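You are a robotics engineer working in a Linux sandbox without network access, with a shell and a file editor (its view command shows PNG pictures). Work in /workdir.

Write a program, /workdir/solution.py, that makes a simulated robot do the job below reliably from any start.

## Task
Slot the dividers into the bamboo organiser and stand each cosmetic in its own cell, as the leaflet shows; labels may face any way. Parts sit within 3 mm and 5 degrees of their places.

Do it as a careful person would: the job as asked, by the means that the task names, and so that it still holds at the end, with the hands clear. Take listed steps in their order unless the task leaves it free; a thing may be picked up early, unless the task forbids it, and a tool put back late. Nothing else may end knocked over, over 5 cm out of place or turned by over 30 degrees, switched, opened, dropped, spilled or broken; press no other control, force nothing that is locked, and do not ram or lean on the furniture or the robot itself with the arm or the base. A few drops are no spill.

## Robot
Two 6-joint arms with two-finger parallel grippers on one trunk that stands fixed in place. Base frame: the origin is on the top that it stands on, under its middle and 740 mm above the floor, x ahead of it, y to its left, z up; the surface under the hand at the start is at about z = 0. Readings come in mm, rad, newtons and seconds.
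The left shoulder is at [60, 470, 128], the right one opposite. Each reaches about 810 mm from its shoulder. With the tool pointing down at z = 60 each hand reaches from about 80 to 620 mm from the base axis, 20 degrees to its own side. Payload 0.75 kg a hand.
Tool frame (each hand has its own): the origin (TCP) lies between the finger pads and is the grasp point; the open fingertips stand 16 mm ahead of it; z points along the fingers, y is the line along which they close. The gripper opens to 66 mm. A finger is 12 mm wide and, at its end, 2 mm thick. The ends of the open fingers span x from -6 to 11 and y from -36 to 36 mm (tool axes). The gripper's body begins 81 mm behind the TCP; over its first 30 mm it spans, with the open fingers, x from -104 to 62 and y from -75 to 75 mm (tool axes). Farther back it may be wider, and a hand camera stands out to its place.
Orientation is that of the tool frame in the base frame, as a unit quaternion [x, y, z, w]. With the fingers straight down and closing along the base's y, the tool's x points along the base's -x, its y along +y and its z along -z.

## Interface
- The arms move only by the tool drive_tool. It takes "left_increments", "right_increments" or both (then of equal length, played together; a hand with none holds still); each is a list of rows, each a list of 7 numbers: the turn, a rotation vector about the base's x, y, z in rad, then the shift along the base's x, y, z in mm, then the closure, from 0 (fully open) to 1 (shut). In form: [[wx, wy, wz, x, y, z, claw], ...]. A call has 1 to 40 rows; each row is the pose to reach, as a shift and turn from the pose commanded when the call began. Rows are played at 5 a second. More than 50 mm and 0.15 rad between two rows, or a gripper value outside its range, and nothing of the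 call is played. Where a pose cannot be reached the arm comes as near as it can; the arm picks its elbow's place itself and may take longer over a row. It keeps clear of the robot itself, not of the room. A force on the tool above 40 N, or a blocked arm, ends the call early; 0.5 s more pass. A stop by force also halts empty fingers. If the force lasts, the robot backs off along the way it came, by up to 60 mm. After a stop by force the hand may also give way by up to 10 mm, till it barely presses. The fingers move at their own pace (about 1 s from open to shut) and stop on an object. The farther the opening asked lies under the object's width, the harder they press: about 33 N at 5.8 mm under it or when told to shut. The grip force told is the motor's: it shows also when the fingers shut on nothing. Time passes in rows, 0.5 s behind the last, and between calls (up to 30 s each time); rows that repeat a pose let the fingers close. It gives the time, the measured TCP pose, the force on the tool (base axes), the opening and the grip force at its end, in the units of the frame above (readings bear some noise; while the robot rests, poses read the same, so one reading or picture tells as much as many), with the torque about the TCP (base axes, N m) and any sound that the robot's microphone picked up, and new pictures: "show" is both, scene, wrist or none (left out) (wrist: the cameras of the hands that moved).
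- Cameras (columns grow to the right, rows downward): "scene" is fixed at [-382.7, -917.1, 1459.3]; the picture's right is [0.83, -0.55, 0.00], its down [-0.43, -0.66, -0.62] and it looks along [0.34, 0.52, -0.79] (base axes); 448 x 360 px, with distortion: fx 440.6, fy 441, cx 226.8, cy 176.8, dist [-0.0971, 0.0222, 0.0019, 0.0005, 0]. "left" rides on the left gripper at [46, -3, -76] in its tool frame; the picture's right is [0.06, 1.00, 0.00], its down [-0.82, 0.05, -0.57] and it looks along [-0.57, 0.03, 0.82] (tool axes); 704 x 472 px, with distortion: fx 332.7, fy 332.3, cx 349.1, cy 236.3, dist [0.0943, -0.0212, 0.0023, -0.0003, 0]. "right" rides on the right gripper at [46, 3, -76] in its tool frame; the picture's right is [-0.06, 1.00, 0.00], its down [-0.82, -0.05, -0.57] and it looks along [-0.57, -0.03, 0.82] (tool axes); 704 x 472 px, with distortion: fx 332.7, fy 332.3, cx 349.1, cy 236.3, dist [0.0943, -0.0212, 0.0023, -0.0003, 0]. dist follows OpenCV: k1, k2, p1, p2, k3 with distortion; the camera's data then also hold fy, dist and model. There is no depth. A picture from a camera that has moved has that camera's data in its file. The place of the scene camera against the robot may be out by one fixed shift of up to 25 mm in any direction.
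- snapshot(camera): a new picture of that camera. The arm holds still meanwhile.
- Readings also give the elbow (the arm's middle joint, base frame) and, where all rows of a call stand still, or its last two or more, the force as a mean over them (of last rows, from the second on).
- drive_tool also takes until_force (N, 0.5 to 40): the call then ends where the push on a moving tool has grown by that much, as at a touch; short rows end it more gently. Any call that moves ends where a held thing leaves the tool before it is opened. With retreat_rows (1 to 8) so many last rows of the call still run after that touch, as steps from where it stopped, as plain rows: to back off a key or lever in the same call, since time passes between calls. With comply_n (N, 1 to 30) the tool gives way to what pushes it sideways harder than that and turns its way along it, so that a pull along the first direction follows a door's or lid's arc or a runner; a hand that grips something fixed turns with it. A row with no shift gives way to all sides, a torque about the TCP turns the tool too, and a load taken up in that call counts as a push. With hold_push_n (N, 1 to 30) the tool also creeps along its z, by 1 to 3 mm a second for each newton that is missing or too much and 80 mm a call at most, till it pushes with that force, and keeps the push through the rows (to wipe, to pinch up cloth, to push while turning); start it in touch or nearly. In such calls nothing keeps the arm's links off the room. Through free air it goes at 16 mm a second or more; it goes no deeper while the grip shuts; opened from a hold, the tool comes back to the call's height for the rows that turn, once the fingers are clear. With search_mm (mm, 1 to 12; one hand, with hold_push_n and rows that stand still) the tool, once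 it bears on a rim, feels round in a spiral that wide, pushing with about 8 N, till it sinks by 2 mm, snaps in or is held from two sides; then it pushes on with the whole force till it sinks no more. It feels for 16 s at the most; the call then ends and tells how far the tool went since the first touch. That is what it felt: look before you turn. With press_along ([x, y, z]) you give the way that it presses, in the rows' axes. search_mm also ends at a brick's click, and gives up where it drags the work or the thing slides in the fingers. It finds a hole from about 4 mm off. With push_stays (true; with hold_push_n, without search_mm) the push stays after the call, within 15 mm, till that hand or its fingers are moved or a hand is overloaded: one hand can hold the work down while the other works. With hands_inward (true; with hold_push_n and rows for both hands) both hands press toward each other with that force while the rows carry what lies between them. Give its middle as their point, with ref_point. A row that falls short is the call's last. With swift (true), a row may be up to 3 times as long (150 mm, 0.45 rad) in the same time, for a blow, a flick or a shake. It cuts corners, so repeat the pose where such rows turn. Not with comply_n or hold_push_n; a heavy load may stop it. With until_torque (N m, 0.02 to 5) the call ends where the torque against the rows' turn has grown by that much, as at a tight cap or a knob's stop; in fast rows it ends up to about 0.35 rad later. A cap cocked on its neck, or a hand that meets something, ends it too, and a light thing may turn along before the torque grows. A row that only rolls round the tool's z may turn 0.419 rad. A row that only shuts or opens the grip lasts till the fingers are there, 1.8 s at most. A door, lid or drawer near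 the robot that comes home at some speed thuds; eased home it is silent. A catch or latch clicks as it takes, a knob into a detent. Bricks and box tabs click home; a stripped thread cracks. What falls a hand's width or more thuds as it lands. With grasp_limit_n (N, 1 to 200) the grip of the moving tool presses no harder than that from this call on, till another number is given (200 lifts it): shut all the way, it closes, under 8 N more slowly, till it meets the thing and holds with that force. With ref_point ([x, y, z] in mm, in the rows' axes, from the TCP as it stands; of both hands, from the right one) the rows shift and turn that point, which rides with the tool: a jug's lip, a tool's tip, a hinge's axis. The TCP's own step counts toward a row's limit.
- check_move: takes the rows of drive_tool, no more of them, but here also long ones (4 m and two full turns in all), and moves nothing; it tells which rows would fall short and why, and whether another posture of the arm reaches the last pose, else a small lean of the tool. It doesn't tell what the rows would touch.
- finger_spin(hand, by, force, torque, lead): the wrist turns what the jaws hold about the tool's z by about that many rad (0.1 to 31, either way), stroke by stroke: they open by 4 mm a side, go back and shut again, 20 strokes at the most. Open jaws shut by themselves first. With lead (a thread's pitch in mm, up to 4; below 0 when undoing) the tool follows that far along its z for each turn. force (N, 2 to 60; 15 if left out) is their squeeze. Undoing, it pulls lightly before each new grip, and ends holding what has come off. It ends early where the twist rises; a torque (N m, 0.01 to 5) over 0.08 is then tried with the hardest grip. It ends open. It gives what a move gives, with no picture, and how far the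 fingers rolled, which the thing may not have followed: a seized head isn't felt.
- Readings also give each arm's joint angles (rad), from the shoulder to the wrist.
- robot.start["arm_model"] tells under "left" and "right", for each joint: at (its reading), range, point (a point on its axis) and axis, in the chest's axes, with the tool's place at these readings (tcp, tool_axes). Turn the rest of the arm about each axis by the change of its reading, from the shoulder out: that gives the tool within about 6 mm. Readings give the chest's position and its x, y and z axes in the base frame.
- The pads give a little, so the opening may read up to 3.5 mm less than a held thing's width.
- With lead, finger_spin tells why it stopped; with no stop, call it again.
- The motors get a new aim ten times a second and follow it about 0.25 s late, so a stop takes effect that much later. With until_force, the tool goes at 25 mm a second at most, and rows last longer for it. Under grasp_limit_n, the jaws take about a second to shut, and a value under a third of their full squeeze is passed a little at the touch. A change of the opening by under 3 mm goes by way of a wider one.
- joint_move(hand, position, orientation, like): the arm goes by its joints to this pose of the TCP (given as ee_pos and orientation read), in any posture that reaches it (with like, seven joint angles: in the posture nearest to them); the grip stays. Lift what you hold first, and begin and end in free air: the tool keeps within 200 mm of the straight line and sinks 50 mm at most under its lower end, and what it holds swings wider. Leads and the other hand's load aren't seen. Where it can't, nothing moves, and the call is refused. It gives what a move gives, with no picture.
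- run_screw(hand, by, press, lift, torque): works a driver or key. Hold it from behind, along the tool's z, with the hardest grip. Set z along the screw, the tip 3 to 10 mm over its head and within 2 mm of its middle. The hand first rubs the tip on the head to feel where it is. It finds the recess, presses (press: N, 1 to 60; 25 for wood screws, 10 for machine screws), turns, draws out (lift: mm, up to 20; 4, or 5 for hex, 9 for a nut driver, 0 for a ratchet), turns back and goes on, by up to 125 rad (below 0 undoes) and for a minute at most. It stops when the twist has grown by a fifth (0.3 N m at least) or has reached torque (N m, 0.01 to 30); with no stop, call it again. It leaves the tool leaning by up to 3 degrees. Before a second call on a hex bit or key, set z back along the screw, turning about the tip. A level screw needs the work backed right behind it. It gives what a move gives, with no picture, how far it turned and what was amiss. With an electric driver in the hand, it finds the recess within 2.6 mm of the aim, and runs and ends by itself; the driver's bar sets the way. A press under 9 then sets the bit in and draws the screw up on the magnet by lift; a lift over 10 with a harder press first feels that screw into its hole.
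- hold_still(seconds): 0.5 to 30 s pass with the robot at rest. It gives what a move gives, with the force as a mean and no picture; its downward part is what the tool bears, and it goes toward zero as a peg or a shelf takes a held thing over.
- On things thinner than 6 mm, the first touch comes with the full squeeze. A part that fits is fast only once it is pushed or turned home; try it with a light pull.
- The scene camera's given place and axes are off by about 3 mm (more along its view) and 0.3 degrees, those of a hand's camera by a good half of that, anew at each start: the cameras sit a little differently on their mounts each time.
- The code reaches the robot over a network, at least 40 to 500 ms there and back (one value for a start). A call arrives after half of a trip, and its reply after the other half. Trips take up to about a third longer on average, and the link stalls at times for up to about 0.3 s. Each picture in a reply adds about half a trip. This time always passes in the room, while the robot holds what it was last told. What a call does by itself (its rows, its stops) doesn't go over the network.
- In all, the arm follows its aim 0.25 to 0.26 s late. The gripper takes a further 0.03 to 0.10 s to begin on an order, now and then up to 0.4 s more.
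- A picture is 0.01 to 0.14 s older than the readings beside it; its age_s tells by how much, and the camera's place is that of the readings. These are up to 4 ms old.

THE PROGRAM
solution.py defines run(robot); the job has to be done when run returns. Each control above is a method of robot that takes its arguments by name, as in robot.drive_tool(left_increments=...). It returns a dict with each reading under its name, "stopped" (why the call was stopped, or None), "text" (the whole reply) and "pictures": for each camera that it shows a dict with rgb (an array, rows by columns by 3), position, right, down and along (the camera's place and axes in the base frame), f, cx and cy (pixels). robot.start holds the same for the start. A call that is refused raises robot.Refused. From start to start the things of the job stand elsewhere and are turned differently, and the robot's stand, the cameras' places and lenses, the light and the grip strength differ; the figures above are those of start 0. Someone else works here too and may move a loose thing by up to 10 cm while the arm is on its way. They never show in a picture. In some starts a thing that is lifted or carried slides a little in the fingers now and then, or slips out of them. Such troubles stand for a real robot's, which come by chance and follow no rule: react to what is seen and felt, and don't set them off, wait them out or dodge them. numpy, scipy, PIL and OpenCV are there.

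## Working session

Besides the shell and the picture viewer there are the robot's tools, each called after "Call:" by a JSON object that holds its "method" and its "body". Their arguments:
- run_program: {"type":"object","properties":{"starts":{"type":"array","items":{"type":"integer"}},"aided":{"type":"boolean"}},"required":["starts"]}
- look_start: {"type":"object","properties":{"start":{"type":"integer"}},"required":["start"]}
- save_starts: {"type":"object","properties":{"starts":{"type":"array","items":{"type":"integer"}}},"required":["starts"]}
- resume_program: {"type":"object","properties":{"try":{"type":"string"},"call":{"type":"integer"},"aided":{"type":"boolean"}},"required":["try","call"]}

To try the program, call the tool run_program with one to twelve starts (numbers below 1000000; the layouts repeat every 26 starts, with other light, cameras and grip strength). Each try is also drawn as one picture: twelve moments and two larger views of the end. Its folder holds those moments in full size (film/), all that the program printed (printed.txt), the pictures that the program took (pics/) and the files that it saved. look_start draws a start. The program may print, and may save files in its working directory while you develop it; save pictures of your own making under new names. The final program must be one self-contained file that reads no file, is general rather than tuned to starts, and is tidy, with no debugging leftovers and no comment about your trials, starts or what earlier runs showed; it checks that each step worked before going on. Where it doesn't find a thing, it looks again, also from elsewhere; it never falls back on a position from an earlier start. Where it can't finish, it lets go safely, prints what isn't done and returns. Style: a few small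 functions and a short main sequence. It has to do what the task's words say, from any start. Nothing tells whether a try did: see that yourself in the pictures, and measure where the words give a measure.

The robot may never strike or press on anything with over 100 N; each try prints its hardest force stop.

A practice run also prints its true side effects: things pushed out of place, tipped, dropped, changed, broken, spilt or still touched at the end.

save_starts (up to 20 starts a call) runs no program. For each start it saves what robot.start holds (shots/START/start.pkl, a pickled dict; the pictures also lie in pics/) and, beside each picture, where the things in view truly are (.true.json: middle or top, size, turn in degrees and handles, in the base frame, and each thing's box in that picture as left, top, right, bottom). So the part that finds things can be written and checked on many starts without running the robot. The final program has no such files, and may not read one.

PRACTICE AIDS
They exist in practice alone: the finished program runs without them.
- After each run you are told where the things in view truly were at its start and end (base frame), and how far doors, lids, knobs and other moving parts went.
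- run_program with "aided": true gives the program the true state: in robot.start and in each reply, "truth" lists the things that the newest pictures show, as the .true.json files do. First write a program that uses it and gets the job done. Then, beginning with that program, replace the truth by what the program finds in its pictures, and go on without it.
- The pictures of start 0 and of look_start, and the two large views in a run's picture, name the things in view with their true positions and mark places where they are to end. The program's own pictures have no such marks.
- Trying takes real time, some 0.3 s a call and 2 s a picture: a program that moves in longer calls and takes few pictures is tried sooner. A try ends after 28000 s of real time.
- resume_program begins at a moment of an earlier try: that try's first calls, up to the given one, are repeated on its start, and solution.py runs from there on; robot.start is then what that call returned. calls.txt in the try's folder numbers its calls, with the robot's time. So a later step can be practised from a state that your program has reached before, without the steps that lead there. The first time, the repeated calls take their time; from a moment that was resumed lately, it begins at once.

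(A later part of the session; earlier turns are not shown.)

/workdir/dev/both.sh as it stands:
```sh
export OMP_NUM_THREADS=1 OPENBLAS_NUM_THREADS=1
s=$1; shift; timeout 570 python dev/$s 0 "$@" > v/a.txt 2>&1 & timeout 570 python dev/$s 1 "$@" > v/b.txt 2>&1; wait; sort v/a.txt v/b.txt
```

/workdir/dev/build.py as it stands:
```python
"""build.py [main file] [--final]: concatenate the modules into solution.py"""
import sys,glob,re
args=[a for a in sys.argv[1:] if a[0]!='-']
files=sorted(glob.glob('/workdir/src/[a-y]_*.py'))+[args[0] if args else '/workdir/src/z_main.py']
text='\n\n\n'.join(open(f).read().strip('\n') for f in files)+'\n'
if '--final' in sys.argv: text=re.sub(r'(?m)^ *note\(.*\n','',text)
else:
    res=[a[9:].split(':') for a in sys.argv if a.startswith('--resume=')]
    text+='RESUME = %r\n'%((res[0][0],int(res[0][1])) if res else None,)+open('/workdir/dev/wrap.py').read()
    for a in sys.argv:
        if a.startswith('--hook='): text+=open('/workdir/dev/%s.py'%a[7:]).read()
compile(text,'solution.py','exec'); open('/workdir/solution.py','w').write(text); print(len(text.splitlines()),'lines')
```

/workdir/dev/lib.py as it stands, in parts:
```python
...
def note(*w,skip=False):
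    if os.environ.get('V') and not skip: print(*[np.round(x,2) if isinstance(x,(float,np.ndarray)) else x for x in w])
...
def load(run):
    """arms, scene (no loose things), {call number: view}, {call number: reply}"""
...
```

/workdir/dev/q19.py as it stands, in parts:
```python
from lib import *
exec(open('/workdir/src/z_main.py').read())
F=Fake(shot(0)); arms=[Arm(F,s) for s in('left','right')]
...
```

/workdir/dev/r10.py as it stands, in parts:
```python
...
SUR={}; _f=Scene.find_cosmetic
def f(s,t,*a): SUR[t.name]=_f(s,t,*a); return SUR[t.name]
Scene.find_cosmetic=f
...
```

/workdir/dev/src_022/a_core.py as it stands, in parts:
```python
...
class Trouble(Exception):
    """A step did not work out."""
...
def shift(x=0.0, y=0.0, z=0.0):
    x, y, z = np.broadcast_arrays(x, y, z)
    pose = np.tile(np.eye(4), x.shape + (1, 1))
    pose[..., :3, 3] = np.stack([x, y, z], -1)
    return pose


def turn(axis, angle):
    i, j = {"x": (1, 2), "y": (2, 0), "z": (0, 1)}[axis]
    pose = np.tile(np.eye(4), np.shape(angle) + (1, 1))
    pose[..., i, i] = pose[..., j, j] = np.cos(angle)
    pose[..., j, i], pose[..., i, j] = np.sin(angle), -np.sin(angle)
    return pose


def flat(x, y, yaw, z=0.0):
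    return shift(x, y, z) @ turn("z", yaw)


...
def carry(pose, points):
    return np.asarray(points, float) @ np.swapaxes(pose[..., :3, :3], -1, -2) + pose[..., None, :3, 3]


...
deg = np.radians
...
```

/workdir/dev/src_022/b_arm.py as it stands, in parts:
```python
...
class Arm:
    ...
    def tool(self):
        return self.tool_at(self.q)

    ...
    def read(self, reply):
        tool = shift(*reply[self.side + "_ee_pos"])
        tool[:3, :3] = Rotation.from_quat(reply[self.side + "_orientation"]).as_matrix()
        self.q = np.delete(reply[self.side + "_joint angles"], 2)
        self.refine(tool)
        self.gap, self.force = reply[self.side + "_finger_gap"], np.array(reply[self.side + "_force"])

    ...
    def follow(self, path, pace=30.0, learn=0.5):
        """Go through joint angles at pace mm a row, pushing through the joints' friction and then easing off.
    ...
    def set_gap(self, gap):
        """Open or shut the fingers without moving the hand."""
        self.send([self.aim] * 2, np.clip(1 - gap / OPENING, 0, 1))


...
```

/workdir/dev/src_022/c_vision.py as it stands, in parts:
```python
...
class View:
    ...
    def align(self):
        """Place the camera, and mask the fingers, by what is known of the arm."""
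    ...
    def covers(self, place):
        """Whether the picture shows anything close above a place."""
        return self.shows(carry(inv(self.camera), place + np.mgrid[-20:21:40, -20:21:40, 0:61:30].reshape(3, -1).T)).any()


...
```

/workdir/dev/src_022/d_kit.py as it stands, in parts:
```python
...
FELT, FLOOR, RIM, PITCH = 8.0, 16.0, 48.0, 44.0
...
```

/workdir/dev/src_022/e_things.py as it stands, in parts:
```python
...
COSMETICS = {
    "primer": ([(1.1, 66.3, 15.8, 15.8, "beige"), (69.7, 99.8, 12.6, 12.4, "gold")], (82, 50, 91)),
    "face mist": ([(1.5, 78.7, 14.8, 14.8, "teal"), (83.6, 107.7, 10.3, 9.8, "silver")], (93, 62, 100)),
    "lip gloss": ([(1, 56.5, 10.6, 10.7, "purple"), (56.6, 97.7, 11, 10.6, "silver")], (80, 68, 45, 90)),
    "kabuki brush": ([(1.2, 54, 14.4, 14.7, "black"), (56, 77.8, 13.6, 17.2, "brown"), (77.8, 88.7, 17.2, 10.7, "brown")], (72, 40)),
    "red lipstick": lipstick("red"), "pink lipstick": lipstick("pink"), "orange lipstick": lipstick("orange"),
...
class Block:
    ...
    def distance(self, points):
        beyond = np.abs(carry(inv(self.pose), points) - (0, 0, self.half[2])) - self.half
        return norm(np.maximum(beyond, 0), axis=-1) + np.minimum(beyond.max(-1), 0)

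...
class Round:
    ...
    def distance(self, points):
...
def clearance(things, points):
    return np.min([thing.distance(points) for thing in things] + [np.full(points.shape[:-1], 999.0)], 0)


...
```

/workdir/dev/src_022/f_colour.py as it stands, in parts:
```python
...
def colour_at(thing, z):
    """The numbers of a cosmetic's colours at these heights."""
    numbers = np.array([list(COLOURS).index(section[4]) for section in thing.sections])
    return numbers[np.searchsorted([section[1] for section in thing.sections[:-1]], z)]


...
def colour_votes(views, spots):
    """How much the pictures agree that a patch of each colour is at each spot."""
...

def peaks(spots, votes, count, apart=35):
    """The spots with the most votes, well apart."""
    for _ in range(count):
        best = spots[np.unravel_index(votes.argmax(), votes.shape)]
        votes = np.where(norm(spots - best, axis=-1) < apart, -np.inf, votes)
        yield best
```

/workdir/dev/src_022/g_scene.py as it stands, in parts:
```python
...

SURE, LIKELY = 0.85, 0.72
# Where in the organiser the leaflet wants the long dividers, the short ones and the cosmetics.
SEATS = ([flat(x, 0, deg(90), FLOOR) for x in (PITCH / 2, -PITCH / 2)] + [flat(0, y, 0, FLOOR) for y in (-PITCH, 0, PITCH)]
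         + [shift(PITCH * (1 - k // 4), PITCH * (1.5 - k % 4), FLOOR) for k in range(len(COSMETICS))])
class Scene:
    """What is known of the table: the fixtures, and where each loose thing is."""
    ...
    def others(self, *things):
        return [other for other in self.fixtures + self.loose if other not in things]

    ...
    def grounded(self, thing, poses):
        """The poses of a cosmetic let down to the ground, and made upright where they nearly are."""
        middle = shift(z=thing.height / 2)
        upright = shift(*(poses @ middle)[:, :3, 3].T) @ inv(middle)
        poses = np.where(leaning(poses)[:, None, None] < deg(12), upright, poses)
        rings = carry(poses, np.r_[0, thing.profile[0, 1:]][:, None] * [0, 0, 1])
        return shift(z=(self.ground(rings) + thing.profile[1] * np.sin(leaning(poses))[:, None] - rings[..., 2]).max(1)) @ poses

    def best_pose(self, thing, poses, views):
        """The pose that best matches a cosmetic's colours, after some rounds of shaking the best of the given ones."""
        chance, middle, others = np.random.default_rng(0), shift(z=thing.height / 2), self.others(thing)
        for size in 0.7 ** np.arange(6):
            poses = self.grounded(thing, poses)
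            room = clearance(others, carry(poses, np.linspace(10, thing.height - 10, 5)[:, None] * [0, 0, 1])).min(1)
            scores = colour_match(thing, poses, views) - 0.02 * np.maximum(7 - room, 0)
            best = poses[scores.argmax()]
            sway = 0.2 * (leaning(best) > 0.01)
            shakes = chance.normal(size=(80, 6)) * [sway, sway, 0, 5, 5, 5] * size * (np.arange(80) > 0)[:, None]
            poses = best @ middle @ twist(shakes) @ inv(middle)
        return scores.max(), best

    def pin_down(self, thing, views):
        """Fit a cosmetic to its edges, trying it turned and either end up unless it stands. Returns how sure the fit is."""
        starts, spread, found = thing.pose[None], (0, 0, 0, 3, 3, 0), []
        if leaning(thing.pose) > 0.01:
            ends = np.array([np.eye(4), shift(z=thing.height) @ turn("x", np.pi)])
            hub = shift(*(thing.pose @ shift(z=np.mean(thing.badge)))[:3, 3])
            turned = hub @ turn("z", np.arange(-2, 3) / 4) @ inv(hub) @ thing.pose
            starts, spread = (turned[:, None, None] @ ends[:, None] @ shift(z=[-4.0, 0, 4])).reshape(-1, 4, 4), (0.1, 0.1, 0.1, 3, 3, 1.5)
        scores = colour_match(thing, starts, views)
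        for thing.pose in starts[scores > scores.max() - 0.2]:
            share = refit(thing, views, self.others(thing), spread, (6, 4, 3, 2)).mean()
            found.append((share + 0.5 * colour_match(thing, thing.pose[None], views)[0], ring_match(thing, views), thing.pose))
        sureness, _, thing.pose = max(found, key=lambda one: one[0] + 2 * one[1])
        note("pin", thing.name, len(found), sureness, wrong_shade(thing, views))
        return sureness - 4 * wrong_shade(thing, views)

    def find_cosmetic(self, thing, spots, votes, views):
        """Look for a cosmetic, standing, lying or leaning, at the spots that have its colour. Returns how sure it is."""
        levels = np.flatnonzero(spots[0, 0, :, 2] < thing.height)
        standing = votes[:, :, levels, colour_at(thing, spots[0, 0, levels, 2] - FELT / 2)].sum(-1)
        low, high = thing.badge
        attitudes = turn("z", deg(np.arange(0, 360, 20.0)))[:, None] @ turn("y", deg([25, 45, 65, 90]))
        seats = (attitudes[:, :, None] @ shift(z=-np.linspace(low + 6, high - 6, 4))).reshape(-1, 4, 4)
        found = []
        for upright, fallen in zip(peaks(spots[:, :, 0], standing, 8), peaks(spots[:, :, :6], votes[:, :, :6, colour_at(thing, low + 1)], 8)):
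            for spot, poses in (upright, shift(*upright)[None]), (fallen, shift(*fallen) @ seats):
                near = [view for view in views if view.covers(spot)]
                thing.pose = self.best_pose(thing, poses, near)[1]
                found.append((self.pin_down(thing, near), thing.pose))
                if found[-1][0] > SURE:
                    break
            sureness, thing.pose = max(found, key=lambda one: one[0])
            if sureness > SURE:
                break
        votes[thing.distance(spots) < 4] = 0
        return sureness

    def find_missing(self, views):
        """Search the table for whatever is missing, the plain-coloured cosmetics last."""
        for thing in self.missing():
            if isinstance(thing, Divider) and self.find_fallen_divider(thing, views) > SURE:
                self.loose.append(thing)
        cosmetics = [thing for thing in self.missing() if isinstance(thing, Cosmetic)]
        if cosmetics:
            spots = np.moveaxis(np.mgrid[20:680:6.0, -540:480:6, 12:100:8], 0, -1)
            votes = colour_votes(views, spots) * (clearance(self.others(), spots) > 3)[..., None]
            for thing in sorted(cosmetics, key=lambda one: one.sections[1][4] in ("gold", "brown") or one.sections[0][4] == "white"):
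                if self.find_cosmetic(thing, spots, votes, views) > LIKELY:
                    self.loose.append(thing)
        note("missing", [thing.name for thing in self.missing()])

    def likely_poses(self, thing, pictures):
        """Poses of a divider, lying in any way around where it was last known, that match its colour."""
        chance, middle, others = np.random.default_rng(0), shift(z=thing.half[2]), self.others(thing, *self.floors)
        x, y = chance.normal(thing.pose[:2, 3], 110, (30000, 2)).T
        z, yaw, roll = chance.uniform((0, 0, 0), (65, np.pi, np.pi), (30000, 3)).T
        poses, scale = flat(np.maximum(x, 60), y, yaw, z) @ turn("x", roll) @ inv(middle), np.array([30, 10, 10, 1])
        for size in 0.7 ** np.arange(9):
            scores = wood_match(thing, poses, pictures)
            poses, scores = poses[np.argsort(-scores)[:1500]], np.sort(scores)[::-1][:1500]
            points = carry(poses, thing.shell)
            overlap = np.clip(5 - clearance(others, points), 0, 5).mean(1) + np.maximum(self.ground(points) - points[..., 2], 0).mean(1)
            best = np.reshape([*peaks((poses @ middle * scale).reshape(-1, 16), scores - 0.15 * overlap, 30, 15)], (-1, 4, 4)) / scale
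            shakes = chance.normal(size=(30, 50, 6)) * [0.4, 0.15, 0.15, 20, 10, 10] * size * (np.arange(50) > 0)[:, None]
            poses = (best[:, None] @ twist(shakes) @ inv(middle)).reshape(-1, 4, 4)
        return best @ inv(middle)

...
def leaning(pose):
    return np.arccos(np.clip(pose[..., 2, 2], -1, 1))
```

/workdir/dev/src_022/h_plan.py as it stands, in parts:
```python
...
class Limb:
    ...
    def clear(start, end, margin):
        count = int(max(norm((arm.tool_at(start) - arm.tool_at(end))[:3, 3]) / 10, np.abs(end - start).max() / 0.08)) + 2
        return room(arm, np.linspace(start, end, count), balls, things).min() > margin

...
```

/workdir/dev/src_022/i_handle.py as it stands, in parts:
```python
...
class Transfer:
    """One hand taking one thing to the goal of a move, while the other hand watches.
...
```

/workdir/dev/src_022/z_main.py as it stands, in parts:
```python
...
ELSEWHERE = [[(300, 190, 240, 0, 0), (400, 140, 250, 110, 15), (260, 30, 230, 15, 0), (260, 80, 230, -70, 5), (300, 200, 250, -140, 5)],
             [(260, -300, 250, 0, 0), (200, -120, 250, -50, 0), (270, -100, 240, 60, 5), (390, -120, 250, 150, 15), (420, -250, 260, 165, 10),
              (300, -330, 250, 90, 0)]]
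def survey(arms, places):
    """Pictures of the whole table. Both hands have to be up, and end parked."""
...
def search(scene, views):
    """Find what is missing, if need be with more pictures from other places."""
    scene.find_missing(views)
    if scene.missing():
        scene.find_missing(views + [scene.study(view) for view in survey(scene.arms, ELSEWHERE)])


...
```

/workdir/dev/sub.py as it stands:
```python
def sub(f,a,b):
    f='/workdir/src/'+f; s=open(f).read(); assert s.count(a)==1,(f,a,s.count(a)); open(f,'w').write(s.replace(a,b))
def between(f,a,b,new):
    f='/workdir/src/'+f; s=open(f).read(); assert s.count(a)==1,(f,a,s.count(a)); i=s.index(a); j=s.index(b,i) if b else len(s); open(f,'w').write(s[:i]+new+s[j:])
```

```bash
cd /workdir; export OMP_NUM_THREADS=1 OPENBLAS_NUM_THREADS=1; python - <<'E'
import sys; sys.path.insert(0,'dev')
from sub import *
sub('g_scene.py','''            ends = np.array([np.eye(4), shift(z=thing.height) @ turn("x", np.pi)])
''','''            ends = np.array([np.eye(4), *shift(z=[thing.height, sum(thing.badge)]) @ turn("x", np.pi)])
''')
sub('g_scene.py','''        """The poses of a cosmetic let down to the ground, and made upright where they nearly are."""''',
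'''        """The poses of a cosmetic let down to the ground, or across the dividers, and made upright where they nearly are."""''')
between('g_scene.py','''        rings = carry(poses, np.r_[0''','    def best_pose','''        axis, lean = carry(poses, np.r_[0, thing.profile[0, 1:]][:, None] * [0, 0, 1]), np.sin(leaning(poses))[:, None]
        ground = np.where((self.ground(axis) > FLOOR - 1) & (lean > 0.85), RIM + 4, self.ground(axis))
        return shift(z=(ground + thing.profile[1] * lean - axis[..., 2]).max(1)) @ poses

''')
between('g_scene.py','    def find_cosmetic','        votes[thing.distance','''    def fallen_poses(self, thing, votes):
        """Different poses in which a cosmetic lies or leans, the best first by the votes for its colours along its axis."""
        z = np.linspace(8, thing.height - 4, 8)
        colours, axis = colour_at(thing, z), z[:, None] * [0, 0, 1]
        anchors = np.array([spot for colour in set(colours) for spot in peaks(SPOTS, votes[..., colour], 12, 20)])
        attitudes = turn("z", deg(np.arange(0, 360, 15.0)))[:, None] @ turn("y", deg([25, 45, 65, 90, 120, 150, 180]))
        poses = self.grounded(thing, (shift(*anchors.T)[:, None, None, None] @ attitudes[:, :, None] @ shift(z=-z)).reshape(-1, 4, 4))
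        cells = np.clip(np.rint((carry(poses, axis) - SPOTS[0, 0, 0]) / (6, 6, 8)), 0, np.array(SPOTS.shape[:3]) - 1).astype(int)
        scores = np.sqrt(np.maximum(votes[(*np.moveaxis(cells, -1, 0), colours)], 0)).sum(1)
        return (poses[best] for best in peak_numbers(carry(poses, axis[[0, -1]]).reshape(-1, 6), scores, 8, 30))

    def find_cosmetic(self, thing, votes, views):
        """Look for a cosmetic, standing or fallen, where its colours are. Returns how sure it is."""
        levels = np.flatnonzero(SPOTS[0, 0, :, 2] < thing.height)
        standing = votes[:, :, levels, colour_at(thing, SPOTS[0, 0, levels, 2] - FELT / 2)].sum(-1)
        found = []
        for spot, fallen in zip(peaks(SPOTS[:, :, 0], standing, 8), self.fallen_poses(thing, votes)):
            for pose in shift(*spot), fallen:
                near = [view for view in views if view.covers(pose[:3, 3])]
                thing.pose = self.best_pose(thing, pose[None], near)[1]
                found.append((self.pin_down(thing, near), thing.pose))
                if found[-1][0] > SURE:
                    break
            sureness, thing.pose = max(found, key=lambda one: one[0])
            if sureness > SURE:
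                break
''')
sub('g_scene.py','votes[thing.distance(spots) < 4] = 0','votes[thing.distance(SPOTS) < 4] = 0')
sub('g_scene.py','''            spots = np.moveaxis(np.mgrid[20:680:6.0, -540:480:6, 12:100:8], 0, -1)
            votes = colour_votes(views, spots) * (clearance(self.others(), spots) > 3)[..., None]
''','''            votes = colour_votes(views, SPOTS) * (clearance(self.others(), SPOTS) > 3)[..., None]
''')
sub('g_scene.py','self.find_cosmetic(thing, spots, votes, views)','self.find_cosmetic(thing, votes, views)')
sub('g_scene.py','''SURE, LIKELY = 0.85, 0.72
''','''SURE, LIKELY = 0.85, 0.72
SPOTS = np.moveaxis(np.mgrid[20:680:6.0, -540:480:6, 12:100:8], 0, -1)
''')
between('f_colour.py','def peaks(',None,'''def peaks(spots, votes, count, apart=35, values=None):
    """The spots with the most votes, well apart; or the values that go with them."""
    for _ in range(count):
        best = np.unravel_index(votes.argmax(), votes.shape)
        votes = np.where(norm(spots - spots[best], axis=-1) < apart, -np.inf, votes)
        yield (spots if values is None else values)[best]
''')
sub('g_scene.py','return (poses[best] for best in peak_numbers(carry(poses, axis[[0, -1]]).reshape(-1, 6), scores, 8, 30))','return peaks(carry(poses, axis[[0, -1]]).reshape(-1, 6), scores, 8, 30, poses)')
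sub('g_scene.py','''        poses, scale = flat(np.maximum(x, 60), y, yaw, z) @ turn("x", roll) @ inv(middle), np.array([30, 10, 10, 1])
''','''        poses = flat(np.maximum(x, 60), y, yaw, z) @ turn("x", roll) @ inv(middle)
''')
sub('g_scene.py','''            best = np.reshape([*peaks((poses @ middle * scale).reshape(-1, 16), scores - 0.15 * overlap, 30, 15)], (-1, 4, 4)) / scale
''','''            best = np.array([*peaks((poses @ middle * (30, 10, 10, 1)).reshape(-1, 16), scores - 0.15 * overlap, 30, 15, poses @ middle)])
''')
E
bash dev/both.sh r10.py | awk 'NF>4'
```

```text
00 0 0.99 blue 1 (91,179) 1.05 6s
00 104 1.05 blue 1 (91,179) 1.01 6s
00 26 0.90 blue 1 (90,179) 0.98 6s
01 1 0.98 pink 2 (91,-90) 1.15 4s
01 105 1.00 pink 1 (91,-91) 1.20 5s
01 27 1.03 pink 1 (91,-91) 1.18 6s
01 53 1.00 pink 1 (91,-90) 1.18 5s
02 106 1.03 kabu 2 (50,-90) 0.91 6s
02 2 0.92 kabu 2 (50,-90) 0.89 5s
04 30 0.91 gree 3 (91,-177) 1.07 7s
04 4 0.91 gree 2 (91,-177) 1.10 5s
06 32 0.95 red  1 (39,1) 1.00 8s
06 6 0.98 red  1 (39,1) 0.95 6s
10 10 0.88 gree 1 (92,179) 1.05 12s
10 36 1.00 gree 1 (92,179) 1.08 7s
11 11 0.99 yell 1 (93,-111) 1.06 6s
11 37 0.94 yell 1 (93,-111) 1.04 7s
14 14 1.05 face 1 (90,-180) 1.11 7s
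15 15 0.96 pink 1 (91,-179) 1.13 oran -1 (91,178) 1.18 blus 1 (90,-91) 1.11 12s
17 17 1.02 blue 1 (57,-88) 1.06 yell 1 (51,-85) 1.03 8s
19 19 0.98 prim 0 (90,-91) 1.30 5s
19 45 1.07 prim 1 (90,-91) 1.28 7s
20 20 0.96 pink 3 (92,-173) 1.13 gree 2 (91,169) 1.17 6s
20 46 0.94 pink 2 (91,-173) 1.06 gree 1 (92,169) 1.12 7s
21 21 0.97 blus 2 (90,177) 1.13 8s
21 47 1.00 blus 1 (90,177) 1.16 8s
23 101 0.99 pink 1 (91,-178) 1.17 yell 2 (91,174) 1.04 9s
23 23 1.02 pink 1 (92,-179) 1.09 yell 2 (90,175) 1.02 8s
23 49 1.01 pink 1 (91,-179) 1.11 yell 2 (91,174) 1.02 10s
23 75 0.98 pink 1 (91,-178) 1.18 yell 1 (91,175) 1.03 10s
```

```bash
cd /workdir; bash dev/both.sh r10.py '' 1 > v/s1.txt; bash dev/both.sh r10.py '' 2 > v/s2.txt;  wc -l v/s1.txt v/s2.txt; grep -h '\*\*' v/s1.txt v/s2.txt; cat v/s1.txt v/s2.txt | awk '{print $3}' | sort | head -5 | tr '\n' ' '
```

```text
  40 v/s1.txt
  40 v/s2.txt
  80 total
23 101 0.89 **MISS lip  1 (0,-122) 0.68 pink 1 (91,-178) 1.13 yell 2 (91,174) 1.01 20s
10 10 0.92 **MISS blus 268 (135,-171) 0.57 gree 1 (91,179) 1.02 29s
0.74 0.76 0.79 0.81 0.81 
```

```bash
cd /workdir; export OMP_NUM_THREADS=1 OPENBLAS_NUM_THREADS=1; cat > dev/r13.py <<'E'
"""rank at which each thing is found"""
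src=open('/workdir/dev/r10.py').read().replace("def f(s,t,*a): SUR[t.name]=_f(s,t,*a); return SUR[t.name]","""
_p=Scene.pin_down; CNT=[]
def p(s,t,v): r=_p(s,t,v); CNT.append((r,t.pose[:3,3].round())); return r
Scene.pin_down=p
def f(s,t,*a):
    CNT.clear(); SUR[t.name]=_f(s,t,*a); k=int(np.argmax([c[0] for c in CNT]))
    if k>1 or len(CNT)>2: print('R %02d'%(n%26),n,t.name,k,len(CNT),'%.2f'%SUR[t.name],'next %.2f'%max([c[0] for c in CNT if norm(c[1]-CNT[k][1])>15]+[0]),CNT[k][1])
    return SUR[t.name]""")
exec(src)
E
bash dev/both.sh r13.py '' 2 | grep ^R;  bash dev/both.sh r13.py '' | grep ^R
```

```text
R 00 0 lip gloss 1 16 0.85 next 0.45 [ 347. -299.    8.]
R 00 104 lip gloss 3 16 0.85 next 0.65 [ 347. -299.    8.]
R 00 26 lip gloss 3 16 0.81 next 0.69 [ 347. -299.    8.]
R 03 107 lip gloss 0 16 0.81 next 0.66 [ 400. -246.    8.]
R 03 3 kabuki brush 3 16 0.85 next 0.28 [ 482. -311.    0.]
R 03 3 lip gloss 9 16 0.79 next 0.39 [ 400. -245.    8.]
R 10 10 blush stick 5 16 0.57 next 0.54 [534. 288.  57.]
R 15 15 blush stick 5 6 1.10 next 0.70 [ 276. -353.   15.]
R 23 101 lip gloss 15 16 0.82 next 0.34 [ 350. -293.    8.]
R 23 23 lip gloss 9 16 0.82 next 0.41 [ 350. -292.    8.]
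R 23 23 yellow nail varnish 3 4 0.97 next 0.42 [145. -61.  15.]
R 25 103 blush stick 7 8 0.90 next 0.17 [ 437. -133.    8.]
R 10 10 blush stick 6 7 0.88 next 0.64 [430.  28.   8.]
R 15 15 blush stick 5 6 1.11 next 0.72 [ 276. -353.   15.]
```

```bash
cd /workdir; export OMP_NUM_THREADS=1 OPENBLAS_NUM_THREADS=1; python - <<'E'
import sys; sys.path.insert(0,'dev')
from sub import *
sub('g_scene.py','scores, 8, 30, poses)','scores, 14, 30, poses)')
sub('g_scene.py','standing, 8), self.fallen','standing, 14), self.fallen')
sub('g_scene.py','def find_missing(self, views):','def find_missing(self, views, enough=SURE):')
sub('g_scene.py','self.find_cosmetic(thing, votes, views) > LIKELY','self.find_cosmetic(thing, votes, views) > enough')
sub('z_main.py','survey(scene.arms, ELSEWHERE)])','survey(scene.arms, ELSEWHERE)], LIKELY)')
E
cat > dev/r14.py <<'E'
"""calibration under spoilt pictures"""
src=open('/workdir/dev/r10.py').read().split('SUR={}')[0]; exec(src)
for run in keep[int(sys.argv[1])::2]:
    arms,S,V,R=load(run); n=int(run.split('start')[1]); old=[v.tool.copy() for v in S.first]
    rng=np.random.default_rng([n,int(sys.argv[3])]); gain=rng.uniform(.6,1.25)*rng.uniform(.93,1.07,3); blur=rng.uniform(.3,.9); noise=rng.uniform(1,4)
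    for a in arms: a.error=np.zeros(24)
    for v in S.first: v.rgb=np.float32(np.clip(cv2.GaussianBlur(v.rgb,(0,0),blur)*gain+rng.normal(0,noise,v.rgb.shape),0,255)); v.align()
    try: T=Scene(arms,S.first)
    except Trouble as e: print('**',run,e); continue
    d=[norm((inv(T.tray)@v.tool-inv(S.tray)@o)[:3,3]) for v,o in zip(S.first,old)]; e=[norm((inv(T.tray)@a.pose-inv(S.tray)@b.pose)[:3,3]) for a,b in zip(T.things[:5],S.things[:5])]
    print('%.2f %.2f'%(max(d),max(e)),run,gain,flush=True)
E
bash dev/both.sh r14.py '' 3 | sed -n '1,3p;$p' ; sort v/a.txt v/b.txt | tail -6;  sort -k2 v/a.txt v/b.txt | tail -4
```

```text
0.03 0.03 016_start15 [1.03 1.01 1.01]
0.03 0.04 009_start6 [0.94 0.92 0.92]
0.04 0.07 016_start17 [0.88 0.82 0.81]
0.62 0.13 009_start11 [1.29 1.14 1.22]
0.29 0.13 015_start7 [1.3  1.19 1.27]
0.30 0.24 018_start46 [1.12 1.12 1.16]
0.37 0.12 021_start102 [1.1  1.14 1.05]
0.39 0.39 009_start1 [0.58 0.61 0.64]
0.41 0.32 015_start3 [0.65 0.71 0.64]
0.62 0.13 009_start11 [1.29 1.14 1.22]
0.11 54.07 009_start23 [1.11 1.06 1.07]
0.12 54.11 021_start103 [0.71 0.68 0.68]
0.06 54.12 009_start21 [0.85 0.83 0.8 ]
0.24 54.13 018_start45 [1.06 0.96 1.01]
```

```bash
cd /workdir; cat > dev/dropc.py <<'E'


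# ---- practice only: drop some cosmetics on their way
_carry_to = Transfer.carry_to
_STATE = {}


def _dropping(self, tool):
    if not _STATE:
        dice = np.random.default_rng(int(abs(_LOG.start["right_ee_pos"][0] * 10 + _LOG.start["left_ee_pos"][1] * 1000)))
        _STATE.update({list(COSMETICS)[k]: float(np.clip(dice.uniform(-0.4, 1.15), 0, 1)) for k in dice.choice(11, 2, replace=False)})
    if self.thing.name not in _STATE:
        return _carry_to(self, tool)
    arm, frac = self.arm, _STATE.pop(self.thing.name); _STATE["x"] = 0

    def cut(way, *rest):
        del arm.follow
        corners = np.vstack([arm.q, way]); t = frac * (len(corners) - 1) * 0.999; i = int(t)
        arm.follow([*corners[1:i + 1], corners[i] + (t - i) * (corners[i + 1] - corners[i])], *rest)
        arm.set_gap(arm.gap + 14); arm.set_gap(0)
        note("DROPPED", self.thing.name, frac, arm.tool[:3, 3])
        raise Trouble("dropped %s %s" % (self.thing.name, arm.tool[:3, 3].round()))
    arm.follow = cut
    _carry_to(self, tool)


Transfer.carry_to = _dropping
E
python dev/build.py --hook=dropc
```

```text
1663 lines
```

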